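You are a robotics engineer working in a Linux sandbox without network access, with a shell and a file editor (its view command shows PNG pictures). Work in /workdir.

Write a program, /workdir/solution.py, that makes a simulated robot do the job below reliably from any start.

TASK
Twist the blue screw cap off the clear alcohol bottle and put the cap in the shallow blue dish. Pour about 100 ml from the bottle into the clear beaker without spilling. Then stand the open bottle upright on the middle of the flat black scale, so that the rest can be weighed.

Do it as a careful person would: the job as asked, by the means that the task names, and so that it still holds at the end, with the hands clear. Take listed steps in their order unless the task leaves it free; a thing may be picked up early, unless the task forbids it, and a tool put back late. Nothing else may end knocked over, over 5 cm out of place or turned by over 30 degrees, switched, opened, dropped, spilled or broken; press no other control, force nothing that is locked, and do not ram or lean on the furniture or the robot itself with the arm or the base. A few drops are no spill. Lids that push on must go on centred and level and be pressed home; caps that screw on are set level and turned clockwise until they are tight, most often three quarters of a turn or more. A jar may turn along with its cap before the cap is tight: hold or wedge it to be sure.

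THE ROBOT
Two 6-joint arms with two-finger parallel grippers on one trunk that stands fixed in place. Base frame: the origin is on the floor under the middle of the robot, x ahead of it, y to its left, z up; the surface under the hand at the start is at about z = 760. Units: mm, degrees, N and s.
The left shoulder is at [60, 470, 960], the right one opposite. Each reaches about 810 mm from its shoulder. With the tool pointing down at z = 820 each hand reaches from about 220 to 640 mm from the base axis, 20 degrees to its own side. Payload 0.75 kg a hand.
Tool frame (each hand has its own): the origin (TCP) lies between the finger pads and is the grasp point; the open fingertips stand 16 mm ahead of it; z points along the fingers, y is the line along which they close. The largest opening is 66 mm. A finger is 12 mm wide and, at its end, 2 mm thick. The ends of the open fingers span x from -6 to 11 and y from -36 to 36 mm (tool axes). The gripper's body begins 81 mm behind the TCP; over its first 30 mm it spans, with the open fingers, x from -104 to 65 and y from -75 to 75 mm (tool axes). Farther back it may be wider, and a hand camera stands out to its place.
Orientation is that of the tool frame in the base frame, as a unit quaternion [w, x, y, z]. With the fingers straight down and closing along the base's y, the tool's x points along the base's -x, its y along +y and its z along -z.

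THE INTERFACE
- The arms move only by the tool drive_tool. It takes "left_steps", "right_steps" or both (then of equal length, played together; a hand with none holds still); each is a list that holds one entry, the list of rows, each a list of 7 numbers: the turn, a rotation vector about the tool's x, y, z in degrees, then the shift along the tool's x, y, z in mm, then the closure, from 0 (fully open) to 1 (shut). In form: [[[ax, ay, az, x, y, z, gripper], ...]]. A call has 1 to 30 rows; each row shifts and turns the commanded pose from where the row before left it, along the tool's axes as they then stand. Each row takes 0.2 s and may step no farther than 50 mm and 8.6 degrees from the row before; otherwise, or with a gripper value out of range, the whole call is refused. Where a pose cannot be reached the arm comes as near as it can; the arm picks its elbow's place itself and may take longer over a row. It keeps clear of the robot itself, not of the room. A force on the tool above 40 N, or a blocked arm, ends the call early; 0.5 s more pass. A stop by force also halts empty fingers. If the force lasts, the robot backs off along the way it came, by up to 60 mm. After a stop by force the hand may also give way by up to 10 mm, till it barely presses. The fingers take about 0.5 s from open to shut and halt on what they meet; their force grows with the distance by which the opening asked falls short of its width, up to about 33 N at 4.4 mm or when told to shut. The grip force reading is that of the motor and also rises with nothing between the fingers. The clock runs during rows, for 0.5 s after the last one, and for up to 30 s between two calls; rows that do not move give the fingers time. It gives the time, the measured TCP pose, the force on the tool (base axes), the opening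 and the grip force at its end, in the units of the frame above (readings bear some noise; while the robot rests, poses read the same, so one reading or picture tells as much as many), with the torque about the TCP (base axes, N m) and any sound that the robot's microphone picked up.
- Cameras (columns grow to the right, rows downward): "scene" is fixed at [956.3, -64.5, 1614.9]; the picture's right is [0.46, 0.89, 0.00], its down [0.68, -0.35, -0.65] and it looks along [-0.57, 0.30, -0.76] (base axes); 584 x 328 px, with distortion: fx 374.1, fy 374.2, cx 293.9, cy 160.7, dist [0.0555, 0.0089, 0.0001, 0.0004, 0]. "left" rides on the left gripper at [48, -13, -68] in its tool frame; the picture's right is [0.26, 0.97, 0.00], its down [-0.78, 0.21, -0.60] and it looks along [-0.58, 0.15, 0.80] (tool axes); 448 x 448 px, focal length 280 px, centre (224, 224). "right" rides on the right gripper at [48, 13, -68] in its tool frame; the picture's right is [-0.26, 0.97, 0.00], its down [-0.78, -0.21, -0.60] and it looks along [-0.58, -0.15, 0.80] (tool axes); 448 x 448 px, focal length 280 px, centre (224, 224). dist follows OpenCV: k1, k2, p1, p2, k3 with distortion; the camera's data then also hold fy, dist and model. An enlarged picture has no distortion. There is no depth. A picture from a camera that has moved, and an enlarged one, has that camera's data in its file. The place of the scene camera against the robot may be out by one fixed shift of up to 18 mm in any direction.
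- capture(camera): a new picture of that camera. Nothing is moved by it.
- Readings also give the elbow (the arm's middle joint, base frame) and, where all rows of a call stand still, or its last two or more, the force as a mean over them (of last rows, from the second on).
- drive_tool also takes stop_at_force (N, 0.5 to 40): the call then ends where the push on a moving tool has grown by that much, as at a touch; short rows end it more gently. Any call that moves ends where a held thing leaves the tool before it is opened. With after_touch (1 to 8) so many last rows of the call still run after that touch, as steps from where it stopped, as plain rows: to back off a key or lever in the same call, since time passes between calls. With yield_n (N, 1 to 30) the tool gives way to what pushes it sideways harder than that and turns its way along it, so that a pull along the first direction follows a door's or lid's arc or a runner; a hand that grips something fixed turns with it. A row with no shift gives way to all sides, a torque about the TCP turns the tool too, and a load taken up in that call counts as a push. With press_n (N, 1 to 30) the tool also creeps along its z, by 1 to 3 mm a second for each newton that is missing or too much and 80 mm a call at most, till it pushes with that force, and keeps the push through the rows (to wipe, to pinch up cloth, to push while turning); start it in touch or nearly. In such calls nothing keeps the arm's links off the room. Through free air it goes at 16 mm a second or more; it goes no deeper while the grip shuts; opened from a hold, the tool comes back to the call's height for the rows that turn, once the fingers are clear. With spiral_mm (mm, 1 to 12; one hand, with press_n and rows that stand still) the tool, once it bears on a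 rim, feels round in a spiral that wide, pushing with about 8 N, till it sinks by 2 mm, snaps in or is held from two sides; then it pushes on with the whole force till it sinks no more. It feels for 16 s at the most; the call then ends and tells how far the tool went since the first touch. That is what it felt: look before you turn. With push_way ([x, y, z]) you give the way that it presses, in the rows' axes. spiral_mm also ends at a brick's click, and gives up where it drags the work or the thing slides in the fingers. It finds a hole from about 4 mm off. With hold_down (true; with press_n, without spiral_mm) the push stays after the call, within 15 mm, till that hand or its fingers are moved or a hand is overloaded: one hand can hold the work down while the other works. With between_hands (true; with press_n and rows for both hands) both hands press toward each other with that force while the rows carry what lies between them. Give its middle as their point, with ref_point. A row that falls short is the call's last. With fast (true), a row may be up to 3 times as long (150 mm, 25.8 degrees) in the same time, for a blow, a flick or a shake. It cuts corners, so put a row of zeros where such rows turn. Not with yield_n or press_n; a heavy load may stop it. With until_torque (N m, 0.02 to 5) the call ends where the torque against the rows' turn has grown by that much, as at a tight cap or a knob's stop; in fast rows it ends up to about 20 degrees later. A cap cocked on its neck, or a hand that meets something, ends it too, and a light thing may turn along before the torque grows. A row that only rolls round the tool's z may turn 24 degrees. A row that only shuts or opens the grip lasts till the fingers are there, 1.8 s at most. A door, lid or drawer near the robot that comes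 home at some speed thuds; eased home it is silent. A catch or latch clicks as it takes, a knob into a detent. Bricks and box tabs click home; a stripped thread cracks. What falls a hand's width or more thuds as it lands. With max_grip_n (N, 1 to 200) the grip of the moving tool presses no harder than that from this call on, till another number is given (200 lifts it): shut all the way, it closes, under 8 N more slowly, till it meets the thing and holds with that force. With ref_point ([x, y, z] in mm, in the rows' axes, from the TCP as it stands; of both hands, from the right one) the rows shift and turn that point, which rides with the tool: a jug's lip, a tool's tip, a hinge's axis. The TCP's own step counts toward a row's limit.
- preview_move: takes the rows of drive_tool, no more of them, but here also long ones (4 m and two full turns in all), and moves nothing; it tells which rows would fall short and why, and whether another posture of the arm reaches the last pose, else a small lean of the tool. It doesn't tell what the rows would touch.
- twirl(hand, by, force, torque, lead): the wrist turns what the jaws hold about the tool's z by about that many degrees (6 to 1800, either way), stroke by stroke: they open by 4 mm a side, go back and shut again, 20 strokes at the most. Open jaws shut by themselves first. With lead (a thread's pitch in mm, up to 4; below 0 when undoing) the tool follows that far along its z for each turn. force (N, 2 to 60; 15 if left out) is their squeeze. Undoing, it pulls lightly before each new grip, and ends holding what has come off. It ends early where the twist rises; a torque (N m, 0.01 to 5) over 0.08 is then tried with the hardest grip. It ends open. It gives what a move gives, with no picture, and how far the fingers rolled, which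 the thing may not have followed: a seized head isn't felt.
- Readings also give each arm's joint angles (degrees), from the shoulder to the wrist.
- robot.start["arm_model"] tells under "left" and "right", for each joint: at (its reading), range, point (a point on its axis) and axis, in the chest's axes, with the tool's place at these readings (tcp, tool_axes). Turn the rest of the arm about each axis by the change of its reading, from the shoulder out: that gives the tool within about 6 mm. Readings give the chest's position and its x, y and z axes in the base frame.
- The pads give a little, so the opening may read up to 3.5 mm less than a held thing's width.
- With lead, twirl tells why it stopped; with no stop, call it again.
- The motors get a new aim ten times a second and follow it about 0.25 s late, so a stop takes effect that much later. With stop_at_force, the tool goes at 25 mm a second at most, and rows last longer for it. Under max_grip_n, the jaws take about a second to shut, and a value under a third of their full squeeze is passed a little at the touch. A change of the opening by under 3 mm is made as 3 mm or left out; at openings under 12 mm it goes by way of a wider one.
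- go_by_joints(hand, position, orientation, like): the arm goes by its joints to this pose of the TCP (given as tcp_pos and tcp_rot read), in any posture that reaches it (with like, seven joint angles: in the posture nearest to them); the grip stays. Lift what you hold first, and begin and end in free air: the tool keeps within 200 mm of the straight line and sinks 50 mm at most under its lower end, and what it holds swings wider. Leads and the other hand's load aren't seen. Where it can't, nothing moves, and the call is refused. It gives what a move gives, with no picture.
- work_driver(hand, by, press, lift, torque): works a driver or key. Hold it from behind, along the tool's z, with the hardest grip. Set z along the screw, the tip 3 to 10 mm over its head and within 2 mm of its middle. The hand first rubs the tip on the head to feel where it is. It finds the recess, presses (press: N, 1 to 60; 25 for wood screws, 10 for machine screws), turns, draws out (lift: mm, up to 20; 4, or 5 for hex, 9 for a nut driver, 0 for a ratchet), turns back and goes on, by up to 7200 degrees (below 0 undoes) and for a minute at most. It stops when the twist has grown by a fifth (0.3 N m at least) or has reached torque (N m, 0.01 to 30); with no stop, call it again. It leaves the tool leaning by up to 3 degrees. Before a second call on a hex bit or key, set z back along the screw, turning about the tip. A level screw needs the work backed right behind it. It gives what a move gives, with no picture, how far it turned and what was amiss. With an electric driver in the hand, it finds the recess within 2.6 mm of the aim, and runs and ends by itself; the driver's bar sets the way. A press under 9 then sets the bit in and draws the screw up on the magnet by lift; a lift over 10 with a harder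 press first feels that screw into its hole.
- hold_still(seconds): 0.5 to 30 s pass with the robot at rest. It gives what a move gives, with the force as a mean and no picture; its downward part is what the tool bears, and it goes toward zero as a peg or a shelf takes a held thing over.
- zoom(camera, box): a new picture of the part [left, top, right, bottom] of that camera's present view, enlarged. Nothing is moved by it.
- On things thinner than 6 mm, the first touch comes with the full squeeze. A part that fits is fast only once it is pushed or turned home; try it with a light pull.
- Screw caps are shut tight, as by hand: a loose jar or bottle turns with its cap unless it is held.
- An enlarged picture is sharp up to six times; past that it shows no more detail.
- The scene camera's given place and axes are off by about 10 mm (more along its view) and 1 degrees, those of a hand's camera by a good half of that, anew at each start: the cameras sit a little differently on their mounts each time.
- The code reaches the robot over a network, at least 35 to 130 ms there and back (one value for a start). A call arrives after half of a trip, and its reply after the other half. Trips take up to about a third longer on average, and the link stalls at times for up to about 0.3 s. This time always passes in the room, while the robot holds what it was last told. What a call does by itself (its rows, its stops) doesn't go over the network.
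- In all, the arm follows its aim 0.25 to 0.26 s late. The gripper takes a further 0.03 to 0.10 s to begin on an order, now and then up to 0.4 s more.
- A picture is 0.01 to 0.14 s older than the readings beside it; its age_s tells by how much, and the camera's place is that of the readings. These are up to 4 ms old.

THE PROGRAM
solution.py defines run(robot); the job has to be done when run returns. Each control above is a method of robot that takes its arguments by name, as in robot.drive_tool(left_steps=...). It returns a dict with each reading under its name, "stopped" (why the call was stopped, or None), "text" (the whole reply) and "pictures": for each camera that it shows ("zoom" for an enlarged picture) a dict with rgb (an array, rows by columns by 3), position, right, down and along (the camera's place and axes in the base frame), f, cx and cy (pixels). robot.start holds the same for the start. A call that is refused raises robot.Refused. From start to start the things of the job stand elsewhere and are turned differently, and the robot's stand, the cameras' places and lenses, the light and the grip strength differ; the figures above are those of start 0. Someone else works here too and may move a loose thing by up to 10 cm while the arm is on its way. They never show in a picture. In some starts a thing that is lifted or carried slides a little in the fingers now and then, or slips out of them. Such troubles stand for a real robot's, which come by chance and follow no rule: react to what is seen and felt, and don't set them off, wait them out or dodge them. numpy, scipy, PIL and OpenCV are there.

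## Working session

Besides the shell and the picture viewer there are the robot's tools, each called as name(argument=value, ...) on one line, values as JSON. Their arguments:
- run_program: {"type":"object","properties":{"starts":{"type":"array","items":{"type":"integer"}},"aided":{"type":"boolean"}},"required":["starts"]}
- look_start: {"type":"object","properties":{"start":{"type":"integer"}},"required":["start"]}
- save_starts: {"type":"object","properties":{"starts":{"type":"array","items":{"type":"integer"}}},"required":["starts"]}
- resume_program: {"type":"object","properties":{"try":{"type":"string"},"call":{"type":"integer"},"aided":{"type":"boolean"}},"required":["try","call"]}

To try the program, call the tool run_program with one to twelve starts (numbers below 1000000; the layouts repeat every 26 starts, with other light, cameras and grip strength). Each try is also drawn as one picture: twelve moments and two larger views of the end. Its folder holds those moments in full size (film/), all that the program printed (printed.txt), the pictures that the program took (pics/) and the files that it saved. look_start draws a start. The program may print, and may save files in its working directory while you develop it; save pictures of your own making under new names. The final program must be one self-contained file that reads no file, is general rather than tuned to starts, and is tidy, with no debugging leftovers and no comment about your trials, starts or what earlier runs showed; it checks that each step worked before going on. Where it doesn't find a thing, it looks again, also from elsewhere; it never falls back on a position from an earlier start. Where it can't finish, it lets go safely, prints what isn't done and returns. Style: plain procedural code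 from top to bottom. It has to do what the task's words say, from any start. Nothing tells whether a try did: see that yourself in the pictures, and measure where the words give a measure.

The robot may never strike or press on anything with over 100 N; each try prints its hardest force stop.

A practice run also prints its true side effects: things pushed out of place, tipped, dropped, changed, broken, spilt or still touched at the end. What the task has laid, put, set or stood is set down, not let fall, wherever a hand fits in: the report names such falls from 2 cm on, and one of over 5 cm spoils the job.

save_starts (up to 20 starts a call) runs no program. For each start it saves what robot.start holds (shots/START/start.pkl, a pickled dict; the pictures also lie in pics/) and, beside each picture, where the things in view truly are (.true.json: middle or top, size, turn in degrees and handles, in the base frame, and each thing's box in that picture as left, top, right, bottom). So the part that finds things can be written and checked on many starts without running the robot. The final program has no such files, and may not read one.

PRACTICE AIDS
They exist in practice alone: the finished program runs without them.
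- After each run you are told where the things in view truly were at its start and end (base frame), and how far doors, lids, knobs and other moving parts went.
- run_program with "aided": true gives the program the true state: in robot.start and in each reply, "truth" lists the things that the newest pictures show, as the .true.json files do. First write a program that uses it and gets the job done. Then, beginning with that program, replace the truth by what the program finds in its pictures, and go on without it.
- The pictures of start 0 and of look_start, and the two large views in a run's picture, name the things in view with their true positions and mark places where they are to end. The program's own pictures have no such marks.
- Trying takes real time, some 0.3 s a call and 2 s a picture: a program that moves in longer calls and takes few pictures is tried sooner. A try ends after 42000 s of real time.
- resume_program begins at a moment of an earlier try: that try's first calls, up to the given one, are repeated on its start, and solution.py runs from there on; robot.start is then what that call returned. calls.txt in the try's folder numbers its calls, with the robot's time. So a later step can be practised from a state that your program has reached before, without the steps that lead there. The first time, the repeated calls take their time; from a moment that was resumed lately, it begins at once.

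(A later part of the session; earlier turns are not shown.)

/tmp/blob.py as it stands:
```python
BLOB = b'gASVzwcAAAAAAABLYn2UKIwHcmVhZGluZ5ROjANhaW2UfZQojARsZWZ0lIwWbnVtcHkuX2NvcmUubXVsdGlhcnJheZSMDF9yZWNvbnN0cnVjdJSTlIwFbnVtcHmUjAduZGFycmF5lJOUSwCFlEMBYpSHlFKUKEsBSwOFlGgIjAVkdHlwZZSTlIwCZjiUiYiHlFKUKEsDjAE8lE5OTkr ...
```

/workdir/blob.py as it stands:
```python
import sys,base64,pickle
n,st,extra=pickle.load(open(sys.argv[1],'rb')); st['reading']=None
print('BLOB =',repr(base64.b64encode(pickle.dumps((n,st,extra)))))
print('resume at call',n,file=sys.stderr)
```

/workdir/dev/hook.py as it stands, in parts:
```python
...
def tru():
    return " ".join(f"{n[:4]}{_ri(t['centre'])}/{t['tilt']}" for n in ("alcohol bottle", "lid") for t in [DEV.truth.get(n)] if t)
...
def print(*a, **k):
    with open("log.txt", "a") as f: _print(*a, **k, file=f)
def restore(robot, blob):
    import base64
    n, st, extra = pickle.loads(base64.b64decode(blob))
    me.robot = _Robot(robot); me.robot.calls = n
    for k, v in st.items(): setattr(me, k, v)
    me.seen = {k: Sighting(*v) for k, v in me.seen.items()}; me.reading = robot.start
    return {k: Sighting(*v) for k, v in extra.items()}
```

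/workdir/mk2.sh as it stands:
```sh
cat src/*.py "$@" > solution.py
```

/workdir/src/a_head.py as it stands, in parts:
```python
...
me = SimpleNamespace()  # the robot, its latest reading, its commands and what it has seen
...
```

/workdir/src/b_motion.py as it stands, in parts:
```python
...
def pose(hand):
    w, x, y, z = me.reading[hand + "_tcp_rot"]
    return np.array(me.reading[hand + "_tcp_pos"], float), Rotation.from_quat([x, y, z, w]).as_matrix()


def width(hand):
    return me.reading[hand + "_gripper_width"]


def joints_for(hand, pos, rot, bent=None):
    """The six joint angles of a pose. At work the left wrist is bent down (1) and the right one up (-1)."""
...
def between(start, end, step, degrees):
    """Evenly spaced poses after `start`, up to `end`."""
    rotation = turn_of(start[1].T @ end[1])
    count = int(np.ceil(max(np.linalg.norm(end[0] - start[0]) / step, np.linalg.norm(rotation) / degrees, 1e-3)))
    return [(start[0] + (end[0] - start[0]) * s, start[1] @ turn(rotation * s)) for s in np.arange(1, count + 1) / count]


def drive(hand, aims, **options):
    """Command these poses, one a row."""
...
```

```bash
cd /workdir; d=$(ls -d runs/* | tail -1); cat $d/log.txt | cut -c1-200
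```

```text
96.3 [413.6 138.4 890.3] [-0.   1.7  0.8  0.4  0.2 -0.1] [-2.0, -3.7, -0.6] [0.01, 0.11, -0.07] 60.5 alco[402 129 883]/0 lid[ 404  128 1022]/2
97.1 [413.5 138.6 889.5] [ 0.   2.4  0.7  0.6 -0.2 -0.3] [3.2, 4.1, -6.3] [0.44, -0.11, -0.04] 60.5 alco[402 129 883]/0 lid[ 404  128 1022]/2
97.9 [413.2 138.2 887.1] [ 0.   2.9  0.7  0.5 -0.1 -0.3] [1.2, 1.1, -7.4] [0.42, -0.18, -0.04] 60.5 alco[402 129 880]/1 lid[ 404  128 1022]/2
98.7 [412.9 137.7 885.6] [-0.   3.4  0.8  0.3 -0.2 -0.1] [9.4, 16.0, -13.6] [0.46, -0.19, 0.0] 60.5 alco[402 128 879]/1 lid[ 404  128 1022]/2
99.5 [412.4 137.2 883. ] [-0.   4.1  0.8  0.3 -0.4 -0.2] [11.6, 19.5, -16.3] [0.46, -0.18, -0.08] 60.5 alco[401 128 876]/2 lid[ 404  128 1022]/2
100.4 [412.  136.9 880.7] [-0.   4.6  0.8  0.3 -0.2 -0.2] [6.5, 12.8, -18.5] [0.46, -0.2, -0.02] 60.5 alco[401 127 874]/3 lid[ 404  128 1022]/2
101.2 [412.  136.9 879.3] [ 0.1  5.1  0.8  0.8 -0.1 -0.6] [11.4, 18.6, -21.5] [0.44, -0.21, -0.01] 60.5 alco[401 127 873]/3 lid[ 404  128 1022]/2
102.0 [410.8 135.7 876.8] [ 0.2  5.5  0.3  0.4  0.2 -0.4] [14.8, 28.0, -23.1] [0.02, 0.03, -0.05] 60.5 alco[400 126 871]/4 lid[ 404  128 1022]/2
   TEXT ['stops so far: 1, the hardest at 40 N', 'stopped in row 1 (right hand): the force on the tool passed its limit at 40 N (the readings are from after the stop); the commanded pose is now the me
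103.0 [410.5 132.8 872.9] [0. 0. 0. 0. 0. 0.] [-1.4, -1.9, 0.0] [0.14, -0.05, -0.02] 60.5 alco[399 123 866]/4 lid[ 404  128 1023]/2
   TEXT ['stops so far: 1, the hardest at 40 N'] None
103.9 [409.5 130.8 868.9] [ 0.1  0.4 -0.3  0.2  0.3 -0.1] [3.2, 5.8, -0.7] [-0.34, 0.3, -0.08] 60.5 alco[398 121 863]/5 lid[ 404  128 1023]/2
   TEXT ['stops so far: 1, the hardest at 40 N'] None
104.7 [408.6 127.9 864.5] [ 0.2  0.8 -0.4  0.4  0.5 -0.4] [4.1, 8.3, -0.4] [-0.34, 0.26, -0.06] 60.5 alco[397 118 858]/5 lid[ 404  128 1023]/2
   TEXT ['stops so far: 1, the hardest at 40 N'] None
105.5 [408.3 125.3 862.2] [ 0.3  1.2 -0.5  0.4  0.1 -0.3] [6.2, 13.5, -0.7] [-0.22, 0.17, -0.07] 60.5 alco[397 115 856]/5 lid[ 404  128 1023]/2
   TEXT ['stops so far: 1, the hardest at 40 N'] None
106.3 [407.2 122.8 861.6] [ 0.4  1.3 -0.5  0.4 -0.2 -0.1] [8.6, 17.4, -2.3] [-0.17, 0.27, -0.05] 60.5 alco[396 113 855]/3 lid[ 404  128 1023]/2
```

```bash
cd /workdir; grep -n "" runs/024_start9/calls.txt | sed -n '96,100p'; cat > dev/f4.py <<'EOF'
def run(robot):
    restore(robot, BLOB)
    h = "right"
    def say(): print(me.reading["time"], pose(h)[0], joints_for(h, *pose(h)) - joints_for(h, *me.aim[h]), me.reading["right_force"], me.reading["right_torque"], width(h), tru())
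    say()
    drive("left", between(me.aim["left"], (me.aim["left"][0] + [-40, 100, 120], me.aim["left"][1]), 45, 5)); say()
    for d in [(0, 0, 8)] * 6 + [(-10, -18, 0)] * 4 + [(0, 0, 8)] * 2:
        try: drive(h, [(me.aim[h][0] + d, me.aim[h][1])])
        except Trouble: break
        say()
EOF
sh mk2.sh dev/hook.py /tmp/blob.py dev/f4.py; python3 -c "import solution"
```

```text
96:96 60.8 s drive_tool
97:97 62.4 s drive_tool
98:98 63.4 s drive_tool
99:99 65.0 s drive_tool
100:100 65.1 s capture
```

resume_program(try="runs/024_start9", call=98, aided=true)

```text
start 9: the program ran to its end; ended at 70 s after 7 calls; force stops 1, the hardest at 40 N; side effects: bottle is still touched; bottle does not stay where it was left; bottle/cap does not stay where it was left; picture: runs/027_start9/film.png
truly, at the start (base frame, mm): alcohol bottle middle [535.0, 191.0, 854.0], turned -16.0 degrees; spare dish top [604.0, 20.0, 764.0], turned -90.0 degrees; lab beaker middle [584.0, -118.0, 807.0], turned -90.0 degrees; bench scale pan top [427.0, -70.0, 778.0], turned -90.0 degrees; lid middle [535.0, 190.0, 944.0], turned -16.0 degrees; count button middle [253.0, 148.0, 810.0], slid to -0.0 (shut 0.0, open 6.0); zero button middle [253.0, 108.0, 808.0], slid to -0.0 (shut 0.0, open 4.0); test button middle [430.0, 285.0, 828.0], slid to -0.0 (shut 0.0, open 4.0); bench scale tare button middle [323.0, -125.0, 779.0], slid to -0.0 (shut 0.0, open 2.0); bench scale middle [409.0, -70.0, 769.0], turned -90.0 degrees; tester hood middle [536.0, 340.0, 862.0], turned to -0.0 degrees (shut 0.0, open 100.0); tester power switch middle [430.0, 400.0, 825.0], turned to 0.0 degrees (shut 0.0, open 24.0); lens cleaning brush middle [500.0, -225.0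, 776.0], turned 2.0 degrees; alcohol pump middle [704.0, 80.0, 918.0], slid to -0.0 (shut 0.0, open 13.0); greased lens barrel middle [442.0, -420.0, 872.0], turned -136.0 degrees; spare blue dish middle [604.0, 20.0, 772.0], turned -90.0 degrees
truly, at the end (base frame, mm): alcohol bottle middle [400.0, 128.0, 875.0], turned -30.0 degrees; spare dish top [604.0, 20.0, 764.0], turned -90.0 degrees; lab beaker middle [584.0, -118.0, 807.0], turned -90.0 degrees; bench scale pan top [427.0, -70.0, 778.0], turned -90.0 degrees; lid middle [403.0, 134.0, 964.0], turned -30.0 degrees; test button middle [430.0, 285.0, 828.0], slid to -0.0 (shut 0.0, open 4.0); count button middle [253.0, 148.0, 810.0], slid to -0.0 (shut 0.0, open 6.0); zero button middle [253.0, 108.0, 808.0], slid to -0.0 (shut 0.0, open 4.0); bench scale middle [409.0, -70.0, 769.0], turned -90.0 degrees; tester hood middle [536.0, 340.0, 862.0], turned to -0.0 degrees (shut 0.0, open 100.0); spare blue dish middle [604.0, 20.0, 772.0], turned -90.0 degrees; tester power switch middle [430.0, 400.0, 825.0], turned to 0.0 degrees (shut 0.0, open 24.0); alcohol pump middle [704.0, 80.0, 918.0], slid to -0.0 (shut 0.0, open 13.0); alcohol dispenser middle [730.0, 80.0, 823.0], turned -90.0 degrees; grease pump middle [701.0, -80.0, 938.0], slid to -0.0 (shut 0.0, open 13.0); lens cleaning brush middle [500.0, -225.0, 776.0], turned 2.0 degrees
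truly, parts that move: count button slides from 0 (shut) to 6 (open) mm: -0 at the start, -0 to -0 on the way, -0 at the end; zero button slides from 0 (shut) to 4 (open) mm: -0 at the start, -0 to -0 on the way, -0 at the end; test button slides from 0 (shut) to 4 (open) mm: -0 at the start, -0 to -0 on the way, -0 at the end; bench scale tare button slides from 0 (shut) to 2 (open) mm: -0 at the start, -0 to -0 on the way, -0 at the end; tester hood turns from 0 (shut) to 100 (open) degrees: -0 at the start, -0 to -0 on the way, -0 at the end; tester power switch turns from 0 (shut) to 24 (open) degrees: 0 at the start, 0 to 0 on the way, 0 at the end; alcohol pump slides from 0 (shut) to 13 (open) mm: -0 at the start, -0 to -0 on the way, -0 at the end; grease pump slides from 0 (shut) to 13 (open) mm: -0 at the start, -0 to -0 on the way, -0 at the end
```

```bash
cd /workdir; d=$(ls -d runs/* | tail -1); cat $d/log.txt | cut -c1-150
```

```text
63.4 [412.5 140.3 898.5] [ 0.1  1.1  0.7  0.2  0.3 -0.2] [-0.8, -3.3, 2.8] [-0.42, 0.2, 0.05] 60.5 
64.8 [412.4 140.2 898.1] [ 0.1  1.   0.8  0.   0.5 -0. ] [-2.2, -4.0, 1.8] [-0.41, 0.16, 0.08] 60.5 alco[401 131 891]/1 lid[401 130 980]/1
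65.6 [412.3 140.3 896.6] [ 0.1  2.1  0.6  0.2 -0.3 -0.2] [1.0, 1.9, -5.1] [0.41, -0.25, 0.03] 60.5 alco[401 131 890]/0 lid[401 131 979]/0
66.5 [412.  139.8 892.9] [ 0.1  3.   0.5  0.3 -0.1 -0.2] [6.6, 12.9, -11.2] [0.38, -0.23, -0.04] 60.5 alco[401 130 886]/1 lid[401 131 976]/1
67.3 [411.6 138.9 888.8] [ 0.1  3.9  0.6  0.4  0.  -0.4] [7.8, 14.3, -16.0] [0.41, -0.25, 0.01] 60.5 alco[401 129 882]/2 lid[401 132 972]/2
68.1 [411.3 138.4 885.6] [ 0.1  4.8  0.6  0.4  0.1 -0.3] [6.8, 15.1, -20.9] [0.44, -0.22, -0.09] 60.5 alco[400 129 879]/3 lid[402 133 969]/3
68.9 [411.3 137.9 883.3] [ 0.   5.6  0.7 -0.1  0.   0. ] [13.4, 22.5, -25.2] [0.49, -0.18, -0.07] 60.5 alco[400 128 877]/3 lid[402 133 967]/3
   TEXT ['stops so far: 1, the hardest at 40 N', 'stopped in row 1 (right hand): the force on the tool passed its limit at 40 N (the readings are from
```

```bash
cd /workdir && ls && wc -l src/* dev/* && cat src/a_head.py src/b_motion.py
```

```text
blob.py
dev
lay.py
lay2.py
mk.sh
mk2.sh
mont.py
pics
runs
shots
solution.py
src
start0
   86 src/a_head.py
  106 src/b_motion.py
  221 src/c_vision.py
  105 src/d_look.py
  208 src/e_steps.py
   49 dev/act.py
  311 dev/all.py
   16 dev/e1.py
   29 dev/e10.py
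   11 dev/e11.py
   11 dev/e2.py
   21 dev/e3.py
   20 dev/e4.py
   16 dev/e5.py
   15 dev/e6.py
   17 dev/e7.py
   20 dev/e8.py
   19 dev/e9.py
   15 dev/f1.py
    9 dev/f2.py
   25 dev/f3.py
   10 dev/f4.py
   67 dev/hook.py
   50 dev/kin.py
   94 dev/mot.py
   29 dev/off.py
  118 dev/vis.py
   14 dev/vis0.py
 1712 total
"""Uncap the alcohol bottle, put the cap in the dish, pour 100 ml into the beaker, stand the bottle on the scale.

The right hand holds the bottle throughout; the left hand turns the cap and then serves as the eye.
An arm's readings are off by centimetres, so every approach is steered by what a hand camera sees.
Units are mm and degrees. A "pose" is a pair of a position and a rotation matrix.
"""
from collections import namedtuple
from types import SimpleNamespace

import cv2
import numpy as np
from scipy.optimize import least_squares
from scipy.spatial.transform import Rotation

UP = np.array([0.0, 0.0, 1.0])
LEVEL = np.eye(3)
TABLE = 760.0
LOOKOUT_H = 1110.0  # with its camera this high, the left hand is above everything on the table

# The robot
SHOULDER = {"left": np.array([60.0, 470.0, 960.0]), "right": np.array([60.0, -470.0, 960.0])}
MIRROR = {"left": -1, "right": 1}
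UPPER_ARM, ELBOW_OFFSET, FOREARM, HAND, LONGEST = 300.0, 59.5, 300.0, 199.7, 598.0
JOINT_RANGE = np.array([[-175, -104, 2, -175, -105, -175], [175, 70, 178, 175, 126, 175]], float)
SLACK = np.array([[0.2, 2.2, 0.75, 0.3, 0.7, 0.3], [-0.2, 0.0, -0.1, -0.3, -0.15, -0.3]])  # lag when falling, rising
OPENING = 66.0
CLEAR_WAY = np.array([-0.31, 0.14, 0.94])  # the left camera sees past its fingers along this way of the tool

# The things; heights are from each thing's foot
BODY_R, LABEL_LOW, BAND_LOW, BAND_HIGH = 34.0, 39.1, 99.7, 115.0
RING_R, RING_H, MOUTH_R, MOUTH_H = 16.7, 170.9, 14.0, 188.0
CAP_R, CAP_LOW, CAP_TOP = 16.8, 175.0, 191.0
DISH_R, DISH_H, DISH_FLOOR = 61.0, 24.0, 4.0
BEAKER_R, BEAKER_H, RIM_R, SPOUT = 34.6, 94.0, 34.2, 3.8
SCALE_LONG, SCALE_WIDE, SCALE_H, PAN_SHIFT = 220.0, 170.0, 18.0, 18.0
DISPLAY_NEAR, DISPLAY_FAR, DISPLAY_HALF = -98.0, -73.5, 31.0

# The way the job is done
LIFT_H, TWIST_H = 183.0, 194.5  # the left TCP on the bottle's axis, to lift the bottle and to turn only its cap
GRIP_H, GRIP_DEPTH = 108.0, 10.0  # the right hand holds the bottle at this height, this far behind its TCP
POUR_WAY = -10.0  # the azimuth in which the bottle is tipped

Sighting = namedtuple("Sighting", "pos rot match")  # a thing's foot and axes, and how well its outline fitted
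me = SimpleNamespace()  # the robot, its latest reading, its commands and what it has seen


class Trouble(Exception):
    """A step did not work."""


# ---------------------------------------------------------------- geometry

def unit(v):
    return np.asarray(v, float) / max(np.linalg.norm(v), 1e-9)


def turn(vector):
    return Rotation.from_rotvec(np.asarray(vector, float), degrees=True).as_matrix()


def turn_of(rot):
    return Rotation.from_matrix(rot).as_rotvec(degrees=True)


def heading(azimuth):
    return turn(UP * azimuth)[:, 0]


def azimuth_of(v):
    return np.degrees(np.arctan2(v[1], v[0]))


def gap(a, b):
    """Distance along the table."""
    return np.linalg.norm((np.asarray(a) - b)[:2])


def swing(a, b):
    """The shortest rotation that takes the direction a to b."""
    axis = np.cross(a, b)
    return turn(unit(axis) * np.degrees(np.arctan2(np.linalg.norm(axis), a @ b)))


def pointing(azimuth, pitch):
    """A tool that points `pitch` below level, with level jaws and its camera underneath."""
    return turn(UP * azimuth) @ turn([0, 90 + pitch, 0])


# ---------------------------------------------------------------- moving the arms

def pose(hand):
    w, x, y, z = me.reading[hand + "_tcp_rot"]
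    return np.array(me.reading[hand + "_tcp_pos"], float), Rotation.from_quat([x, y, z, w]).as_matrix()


def width(hand):
    return me.reading[hand + "_gripper_width"]


def joints_for(hand, pos, rot, bent=None):
    """The six joint angles of a pose. At work the left wrist is bent down (1) and the right one up (-1)."""
    wrist = pos - HAND * rot[:, 2] - SHOULDER[hand]
    upper, crook = np.hypot(UPPER_ARM, ELBOW_OFFSET), np.arctan2(ELBOW_OFFSET, UPPER_ARM)
    bend = np.arccos(np.clip((wrist @ wrist - upper ** 2 - FOREARM ** 2) / (2 * upper * FOREARM), -1, 1))
    lift = np.arctan2(gap(wrist, 0), wrist[2]) - np.arctan2(FOREARM * np.sin(bend), upper + FOREARM * np.cos(bend))
    rest = (turn(UP * azimuth_of(wrist)) @ turn([0, np.degrees(lift + bend), 0])).T @ rot
    mirror, bent = MIRROR[hand], bent or -MIRROR[hand]
    return np.degrees([mirror * np.arctan2(wrist[1], wrist[0]), lift - crook, bend + crook,
                       mirror * np.arctan2(bent * rest[1, 2], bent * rest[0, 2]),
                       bent * np.arccos(np.clip(rest[2, 2], -1, 1)),
                       mirror * np.arctan2(bent * rest[2, 1], -bent * rest[2, 0])])


def pose_for(hand, joints):
    about_z = UP * MIRROR[hand]
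    upper = turn(about_z * joints[0]) @ turn([0, joints[1], 0])
    fore = upper @ turn([0, joints[2], 0])
    rot = fore @ turn(about_z * joints[3]) @ turn([0, joints[4], 0]) @ turn(about_z * joints[5])
    return SHOULDER[hand] + upper @ [ELBOW_OFFSET, 0, UPPER_ARM] + FOREARM * fore[:, 2] + HAND * rot[:, 2], rot


def reachable(hand, pos, rot, spare=0.0):
    joints = joints_for(hand, pos, rot)
    stretch = np.linalg.norm(pos - HAND * rot[:, 2] - SHOULDER[hand])
    return stretch < LONGEST - spare and np.all((joints > JOINT_RANGE[0] + 3) & (joints < JOINT_RANGE[1] - 3))


def between(start, end, step, degrees):
    """Evenly spaced poses after `start`, up to `end`."""
    rotation = turn_of(start[1].T @ end[1])
    count = int(np.ceil(max(np.linalg.norm(end[0] - start[0]) / step, np.linalg.norm(rotation) / degrees, 1e-3)))
    return [(start[0] + (end[0] - start[0]) * s, start[1] @ turn(rotation * s)) for s in np.arange(1, count + 1) / count]


def drive(hand, aims, **options):
    """Command these poses, one a row."""
    rows = []
    for pos, rot in aims:
        last_pos, last_rot = me.aim[hand]
        rows.append(np.r_[turn_of(last_rot.T @ rot), last_rot.T @ (pos - last_pos), me.closure[hand]].tolist())
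        me.aim[hand] = (pos, rot)
    for first in range(0, len(rows), 30):
        me.reading = me.robot.drive_tool(**{hand + "_steps": [rows[first:first + 30]]}, **options)
        if me.reading["stopped"] or "short" in me.reading["text"]:
            me.aim[hand] = pose(hand)
            raise Trouble(f"the {hand} arm did not get through ({me.reading['stopped'] or 'out of reach'})")


def go(hand, *path, step=25.0, degrees=5.0, learn=True):
    """Pass through poses in straight lines. Each joint is commanded ahead by its slack, which is learnt on the way."""
    waypoints = [pose(hand), *path]
    held, aim = joints_for(hand, *pose(hand)), joints_for(hand, *me.aim[hand])
    way, aims, (falling, rising) = np.zeros(6), [me.aim[hand]], me.slack[hand]
    for start, end in zip(waypoints, waypoints[1:]):
        for target in between(start, end, step, degrees):
            wanted = joints_for(hand, *target)
            moves = np.abs(wanted - held) > 0.08
            way[moves], held[moves] = np.sign(wanted - held)[moves], wanted[moves]
            aim = np.where(moves, wanted - np.where(way > 0, rising, falling), aim)
            aims += between(aims[-1], pose_for(hand, aim), 45, 8)
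    drive(hand, aims[1:])
    if learn:
        lag = joints_for(hand, *pose(hand)) - aim
        rising[way > 0], falling[way < 0] = lag[way > 0], lag[way < 0]


def reach(hand, pos, rot, within=1.5, tries=3, step=25.0):
    for _ in range(tries):
        go(hand, (pos, rot), step=step)
        if np.linalg.norm(pose(hand)[0] - pos) < within and np.linalg.norm(turn_of(pose(hand)[1].T @ rot)) < 1:
            return


def jump(hand, pos, rot, bent=None):
    """A long move through free air, by the joints."""
    x, y, z, w = Rotation.from_matrix(rot).as_quat().tolist()
    me.reading = me.robot.go_by_joints(hand=hand, position=pos.tolist(), orientation=[w, x, y, z],
                                       like=np.insert(joints_for(hand, pos, rot, bent), 2, 0).tolist())
    me.aim[hand] = pose(hand) if me.reading["stopped"] else (pos, rot)
    if me.reading["stopped"]:
        raise Trouble(f"the {hand} arm did not get through ({me.reading['stopped']})")


def set_grip(hand, closure):
    me.closure[hand] = closure
    drive(hand, [me.aim[hand]])


def roll(hand, angle):
    pos, rot = me.aim[hand]
    count = int(np.ceil(abs(angle) / 20))
    drive(hand, [(pos, rot @ turn(UP * angle * i / count)) for i in range(1, count + 1)])
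```

```bash
cd /workdir && cat src/c_vision.py src/d_look.py
```

```text
# ---------------------------------------------------------------- finding outlines in pictures

def project(pic, points):
    d = np.asarray(points, float) - pic["position"]
    depth = np.maximum(d @ pic["along"], 1.0)
    return np.stack([pic["f"] * (d @ pic["right"]) / depth + pic["cx"] - 0.5,
                     pic["f"] * (d @ pic["down"]) / depth + pic["cy"] - 0.5], -1)


def sample(image, pixels):
    flat = np.asarray(pixels, np.float32).reshape(-1, pixels.shape[-2], 2)
    values = cv2.remap(image, flat, None, cv2.INTER_LINEAR, borderMode=cv2.BORDER_REPLICATE)
    return values.reshape(pixels.shape[:-1] + image.shape[2:])


def in_view(pic, pixels):
    """Which pixels are inside the picture and not behind the hand's own fingers."""
    return sample(pic["free"], pixels) > 0.9


def finger_corners(side, opening):
    """Along the outer and the inner edge of a finger, from its root to its tip and back."""
    corners = np.array([[10.22, 12.71, -10], [4.9, 1.93, 16], [-4.9, 0, 16], [-17.94, 3.54, -20]])
    return (corners + [0, opening / 2, 0]) * [1, side, 1]


def prepare(pic):
    """Add the colour channels that the outlines are searched in."""
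    pic = dict(pic, **{k: np.asarray(pic[k], float) for k in ("position", "right", "down", "along")})
    red, green, blue = cv2.split(cv2.GaussianBlur(pic["rgb"].astype(np.float32), (0, 0), 0.8))
    grey = (red + green + blue) / 3
    closed = cv2.morphologyEx(grey, cv2.MORPH_CLOSE, cv2.getStructuringElement(cv2.MORPH_ELLIPSE, (9, 9)))
    pic.update(grey=grey, blue=blue - green, pale=blue, tint=np.abs(green - red),
               line=100 * (closed - grey) / (closed + 20), free=np.zeros_like(grey))
    pic["free"][2:-2, 2:-2] = 1
    return pic


def mask_fingers(pic, pos, rot, opening):
    for side in (-1, 1):
        a, b, c, d = finger_corners(side, opening)
        shape = np.array([b + 2.2 * (a - b), b, c, c + 2.5 * (d - c), a + [-25, 40 * side, -60]])
        hull = cv2.convexHull(project(pic, shape @ rot.T + pos).astype(np.int32))
        cv2.fillConvexPoly(pic["free"], hull, 0)
        cv2.polylines(pic["free"], [hull], True, 0, int(pic["f"] / 35))


# An outline is a list of strokes (points, tangents, normals, channel) in a thing's own frame, as seen
# from `eye`. The channel grows along the normal; "~grey" may go either way, "line" is a thin dark line.

def arc(eye, radius, height, part, brighter, channel, count=24):
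    facing = np.arctan2(eye[1], eye[0])
    half = np.arccos(min(radius / max(gap(eye, 0), 1e-6), 1))
    first, last = {"front": (-0.88 * half, 0.88 * half), "back": (half + 0.1, 2 * np.pi - half - 0.1),
                   "all": (0, 2 * np.pi * (1 - 1 / count))}[part]
    angle = facing + np.linspace(first, last, count)
    out = np.stack([np.cos(angle), np.sin(angle), 0 * angle], 1)
    normal = {"in": -out, "up": 0 * out + UP, "down": 0 * out - UP}[brighter]
    return [(radius * out + height * UP, np.cross(UP, out), normal, channel)] if last - first > 0.5 else []


def segment(a, b, normal, channel, count):
    a, b = np.asarray(a, float), np.asarray(b, float)
    return [(np.linspace(a, b, count), np.tile(unit(b - a), (count, 1)), np.tile(normal, (count, 1)), channel)]


def flanks(eye, radius, low, high, channel, count):
    strokes = []
    for side in (-1, 1) if gap(eye, 0) > 1.05 * radius else ():
        out = heading(azimuth_of(eye) + side * np.degrees(np.arccos(radius / gap(eye, 0))))
        strokes += segment(radius * out + low * UP, radius * out + high * UP, -out, channel, count)
    return strokes


def finger_outline(eye):
    strokes = []
    for side in (-1, 1):
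        a, b, c, d = finger_corners(side, OPENING)
        for p, q, normal, count in ((b, a, [1, 0.3 * side, 0.3], 20), (b - [0, 1.88 * side, 0], c, [0, -side, 0.3], 8),
                                    (c, d, [0, -side, 0], 20)):
            strokes += segment(p + 0.12 * (q - p), p + 0.88 * (q - p), normal, "grey", count)
    return strokes


def cap_outline(eye):
    top, ring = ("back", "front") if eye[2] > CAP_TOP else ("front", "back")
    return (flanks(eye, CAP_R, CAP_LOW + 2, CAP_TOP - 2, "blue", 8) + arc(eye, RING_R, RING_H, ring, "in", "blue")
            + arc(eye, CAP_R - 0.35, CAP_TOP, top, "in" if top == "back" else "down", "blue", 30))


def label_outline(eye):
    return (arc(eye, BODY_R, BAND_HIGH, "front", "down", "blue") + arc(eye, BODY_R, BAND_LOW, "front", "up", "blue")
            + flanks(eye, BODY_R, BAND_LOW + 2, BAND_HIGH - 2, "blue", 6)
            + arc(eye, BODY_R, LABEL_LOW, "front", "up", "grey", 12)
            + flanks(eye, BODY_R, LABEL_LOW + 4, BAND_LOW - 4, "~grey", 8))


def bottle_outline(eye):
    return cap_outline(eye) + label_outline(eye)


def open_outline(eye):
    return arc(eye, RING_R, RING_H, "all", "in", "blue", 36) + label_outline(eye)


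def dish_outline(eye):
    return arc(eye, DISH_R, DISH_H, "all", "in", "pale", 72)


def rim_outline(eye):
    angle = np.linspace(-np.pi, np.pi, 72, endpoint=False)
    out = np.stack([np.cos(angle), np.sin(angle), 0 * angle], 1)
    points = out * (RIM_R + SPOUT * np.maximum(1 - np.abs(angle) / 0.42, 0))[:, None] + BEAKER_H * UP
    return [(points, np.roll(points, -1, 0) - np.roll(points, 1, 0), out, "line")]


def scale_outline(eye):
    strokes = []
    for out, half, across in ((LEVEL[0], SCALE_LONG / 2, SCALE_WIDE / 2), (LEVEL[1], SCALE_WIDE / 2, SCALE_LONG / 2)):
        for side in (out, -out):
            middle = half * side + UP * (SCALE_H - 1)
            way = np.cross(UP, side) * (across - 16)
            strokes += segment(middle - way, middle + way, side, "tint", 24)
    for x, inward in ((DISPLAY_NEAR, LEVEL[0]), (DISPLAY_FAR, -LEVEL[0])):
        strokes += segment([x, -DISPLAY_HALF + 3, SCALE_H], [x, DISPLAY_HALF - 3, SCALE_H], inward, "grey", 10)
    for y in (-DISPLAY_HALF, DISPLAY_HALF):
        strokes += segment([DISPLAY_NEAR + 3, y, SCALE_H], [DISPLAY_FAR - 3, y, SCALE_H], [0, -y, 0], "grey", 6)
    return strokes


def strokes_in_picture(pic, outline, pos, rot):
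    """The outline's points, their pixels, the normals in the picture and each point's channel."""
    strokes = outline(rot.T @ (pic["position"] - pos))
    points, tangents, normals = (np.vstack([s[i] for s in strokes]) for i in range(3))
    pixels, ahead, aside = (project(pic, p @ rot.T + pos) for p in (points, points + tangents, points + normals))
    across = (ahead - pixels)[:, ::-1] * [-1, 1]
    across /= np.linalg.norm(across, axis=1, keepdims=True) + 1e-9
    across *= np.where((across * (aside - pixels)).sum(1) < 0, -1, 1)[:, None]
    return points, pixels, across, np.concatenate([[s[3]] * len(s[0]) for s in strokes])


def nearest_edges(pic, channel, pixels, across, span):
    """How far along each normal the clearest edge within `span` lies, and how strong it is."""
    steps = np.arange(-span, span + 0.01, 0.5)
    at = pixels[:, None] + steps[:, None] * across[:, None]
    image, half = pic[channel.strip("~")], 0.5 * across[:, None]
    strength = sample(image, at) / 3 if channel == "line" else sample(image, at + half) - sample(image, at - half)
    strength = np.abs(strength) if channel[0] == "~" else strength
    peak = np.clip(np.argmax(strength * (1 - 0.4 * (steps / span) ** 2), 1), 1, len(steps) - 2)
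    a, b, c = (strength[np.arange(len(peak)), peak + i] for i in (-1, 0, 1))
    return steps[peak] + 0.5 * np.clip((a - c) / (2 * np.minimum(a - 2 * b + c, -1e-6)), -1, 1), b


def fit(pic, outline, pos, rot, span, shift_by, lean):
    """Move and lean the outline onto the picture's edges; "match" is the share of its seen points that lie on one."""
    pivot = np.vstack([s[0] for s in outline(rot.T @ (pic["position"] - pos))]).mean(0)

    def placed(x):
        leaned = rot @ turn(x[3:])
        return pos + rot @ pivot + x[:3] - leaned @ pivot, leaned

    x = np.zeros(6)
    for reach in (span, 0.6 * span, max(0.35 * span, 3), 2):
        points, pixels, across, channels = strokes_in_picture(pic, outline, *placed(x))
        shift, strength = np.zeros((2, len(points)))
        for channel in set(channels):
            some = channels == channel
            shift[some], strength[some] = nearest_edges(pic, channel, pixels[some], across[some], reach)
        seen = in_view(pic, pixels)
        found = seen & (strength > 2)
        edges = pixels + shift[:, None] * across

        def misfit(x):
            p, r = placed(x)
            return np.r_[((project(pic, points @ r.T + p) - edges) * across).sum(1)[found],
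                         x[:3] / shift_by, x[3:5] / lean, x[5] / 30]

        solved = least_squares(misfit, x, loss="cauchy", f_scale=max(reach / 5, 0.5))
        x = solved.x
    hits = np.abs(solved.fun[:-6]) < 1.0
    return Sighting(*placed(x), hits.sum() / max(seen.sum(), 0.6 * len(seen)))


def edge_map(pic, channel, blur):
    """Gradients of a channel, softly cut off so that faint and strong edges count nearly alike."""
    image = cv2.GaussianBlur(pic[channel.strip("~")], (0, 0), blur)
    if channel == "line":
        peak = image - cv2.GaussianBlur(image, (0, 0), 3 * blur)
        return peak / np.hypot(peak, 3) * pic["free"]
    slope = np.dstack([cv2.Sobel(image, cv2.CV_32F, 1, 0), cv2.Sobel(image, cv2.CV_32F, 0, 1)]) * blur / 8
    return slope / np.sqrt((slope ** 2).sum(2, keepdims=True) + 2.0 ** 2) * pic["free"][..., None]


def locate(pic, outline, pos, rot=LEVEL, wide=30.0, deep=30.0, lean=4.0, yaws=(0,), standing=False):
    """Search a thing within `wide` (along the table if `standing`) and `deep` along the line of sight, and fit it."""
    middle = np.vstack([s[0] for s in outline(rot.T @ (pic["position"] - pos))]).mean(0)
    sight = pos + rot @ middle - pic["position"]
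    pixel = np.linalg.norm(sight) / pic["f"]
    step = max(2.5 * pixel, wide / 28)
    side = np.arange(-wide, wide + step / 2, step)
    shifts = np.stack(np.meshgrid(side, side, np.linspace(-deep, deep, 3 if standing else 5)), -1).reshape(-1, 3)
    shifts = shifts @ np.vstack([(LEVEL if standing else swing(UP, unit(sight)).T)[:2], unit(sight)])
    maps, scores = {}, np.zeros((len(yaws), len(shifts)))
    for score, yaw in zip(scores, yaws):
        turned = rot @ turn(UP * yaw)
        points, _, across, channels = strokes_in_picture(pic, outline, pos, turned)
        for channel in set(channels):
            some = np.flatnonzero(channels == channel)[::2]
            if channel not in maps:
                maps[channel] = edge_map(pic, channel, 0.6 * step / pixel)
            value = sample(maps[channel], project(pic, points[some] @ turned.T + pos + shifts[:, None]))
            value = value if channel == "line" else (value * across[some]).sum(2)
            score += (np.abs(value) - 0.3 if channel[0] == "~" else value).sum(1)
    fits = []
    for _ in range(4):
        i, j = np.unravel_index(np.argmax(scores), scores.shape)
        fits.append(fit(pic, outline, pos + shifts[j], rot @ turn(UP * yaws[i]), 3.5 * step / pixel, deep / 2, lean))
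        scores[:, np.linalg.norm(shifts - shifts[j], axis=1) < 4 * step] = -np.inf
    return max(fits, key=lambda f: f.match)


# ---------------------------------------------------------------- looking

# For each thing: its outline, the height to look at, half its size, the turns to try, the match that counts
THINGS = {"bottle": (bottle_outline, 130, 90, (0,), 0.55), "dish": (dish_outline, DISH_H, 70, (0,), 0.65),
          "beaker": (rim_outline, BEAKER_H, 50, range(0, 360, 30), 0.6),
          "scale": (scale_outline, SCALE_H, 140, range(0, 360, 10), 0.6)}
TILES = [np.array([x, y, TABLE]) for y in (0, 200, -200) for x in (370, 570)]


def picture(camera, centre=None, half=0.0):
    """A new picture; given a centre, it is enlarged to `half` mm around that point."""
    pic = prepare(me.robot.capture(camera=camera)["pictures"][camera])
    if centre is not None:
        size = np.array(pic["grey"].shape[::-1])
        span = int(np.clip(pic["f"] * half / np.linalg.norm(centre - pic["position"]), size[1] / 12, size[1] / 2))
        middle = np.clip(project(pic, centre), span, size - span).astype(int)
        box = np.r_[middle - span, middle + span].tolist()
        pic = prepare(me.robot.zoom(camera=camera, box=box)["pictures"]["zoom"])
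    if camera in me.mount_error:
        pic["position"] = pic["position"] + pose(camera)[1] @ me.mount_error[camera]
        mask_fingers(pic, *pose(camera), width(camera))
    return pic


def park(hand, azimuth=0, pitch=28):
    jump(hand, SHOULDER[hand] + 340 * heading(azimuth) + UP * 170, pointing(azimuth, pitch), bent=1)


def calibrate(hand):
    """Learn from its own open fingers, seen against the room, where a hand's camera truly sits."""
    for azimuth, pitch in ((0, 28), (15, 20), (-15, 35), (30, 28)):
        park(hand, azimuth * MIRROR[hand], pitch)
        pos, rot = pose(hand)
        pic = picture(hand)
        fingers = locate(pic, finger_outline, pos, rot, wide=25, deep=18, lean=0.01)
        if fingers.match > 0.95:
            me.mount_error[hand] = rot.T @ (pos - fingers.pos)
            me.mount[hand] = rot.T @ (pic["position"] - fingers.pos)
            return
    raise Trouble(f"the {hand} camera does not see its fingers")


def look(pic, outline, before, wide, lean=0.05, enough=0.5):
    """See a thing again, near to where it was."""
    seen = locate(pic, outline, before.pos, before.rot, wide, 0.7 * wide, lean)
    if seen.match < enough:
        raise Trouble("a camera lost sight of its target")
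    return seen


def viewpoint(target, azimuth, pitch, distance):
    """The left tool's pose for looking at `target` in this direction and from this far."""
    frame = pointing(azimuth, pitch)
    rot = frame @ swing(unit(CLEAR_WAY), UP)
    return target - distance * frame[:, 2] - rot @ me.mount["left"], rot


def look_from_above(target):
    azimuth = azimuth_of(target - SHOULDER["left"])
    for pitch in range(55, 20, -5):
        pos, rot = viewpoint(target, azimuth, pitch, (LOOKOUT_H - target[2]) / np.sin(np.radians(pitch)))
        if reachable("left", pos, rot):
            return jump("left", pos, rot)
    raise Trouble("the left hand can't reach a place to look from")


def spot(camera, name, near, wide):
    """Search one picture for a thing that stands on the table."""
    outline, height, half, yaws, _ = THINGS[name]
    pic = picture(camera, near + UP * height, half + wide)
    seen = locate(pic, outline, near, LEVEL, wide, 25, 0.5 if camera == "scene" else 2, yaws, standing=True)
    if abs(seen.pos[2] - TABLE) > 55 or seen.rot[2, 2] < 0.985:
        return Sighting(near, LEVEL, 0)
    if camera == "scene":
        sight = seen.pos - pic["position"]
        return seen._replace(pos=seen.pos - sight * (seen.pos[2] - TABLE) / sight[2])
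    return seen


def hints(name):
    """Places to look for a thing: where it was, where the fixed camera sees it, then all over the table."""
    if name in me.seen:
        yield me.seen[name].pos, 60
    for seen in sorted((spot("scene", name, tile, 115) for tile in TILES), key=lambda s: -s.match)[:2]:
        if seen.match > 0.5:
            yield seen.pos, 60
    for tile in TILES:
        yield tile, 115


def find(name):
    """Bring the left camera over a thing and see it from there."""
    _, height, _, _, enough = THINGS[name]
    for near, wide in hints(name):
        look_from_above(near + UP * height)
        seen = spot("left", name, near, wide)
        if seen.match > 0.7 * enough and gap(seen.pos, near) > 45:
            look_from_above(seen.pos + UP * height)
            seen = spot("left", name, seen.pos, 30)
        if seen.match > enough:
            me.seen[name] = seen
            return seen
    raise Trouble(f"the {name} is not to be seen")
```

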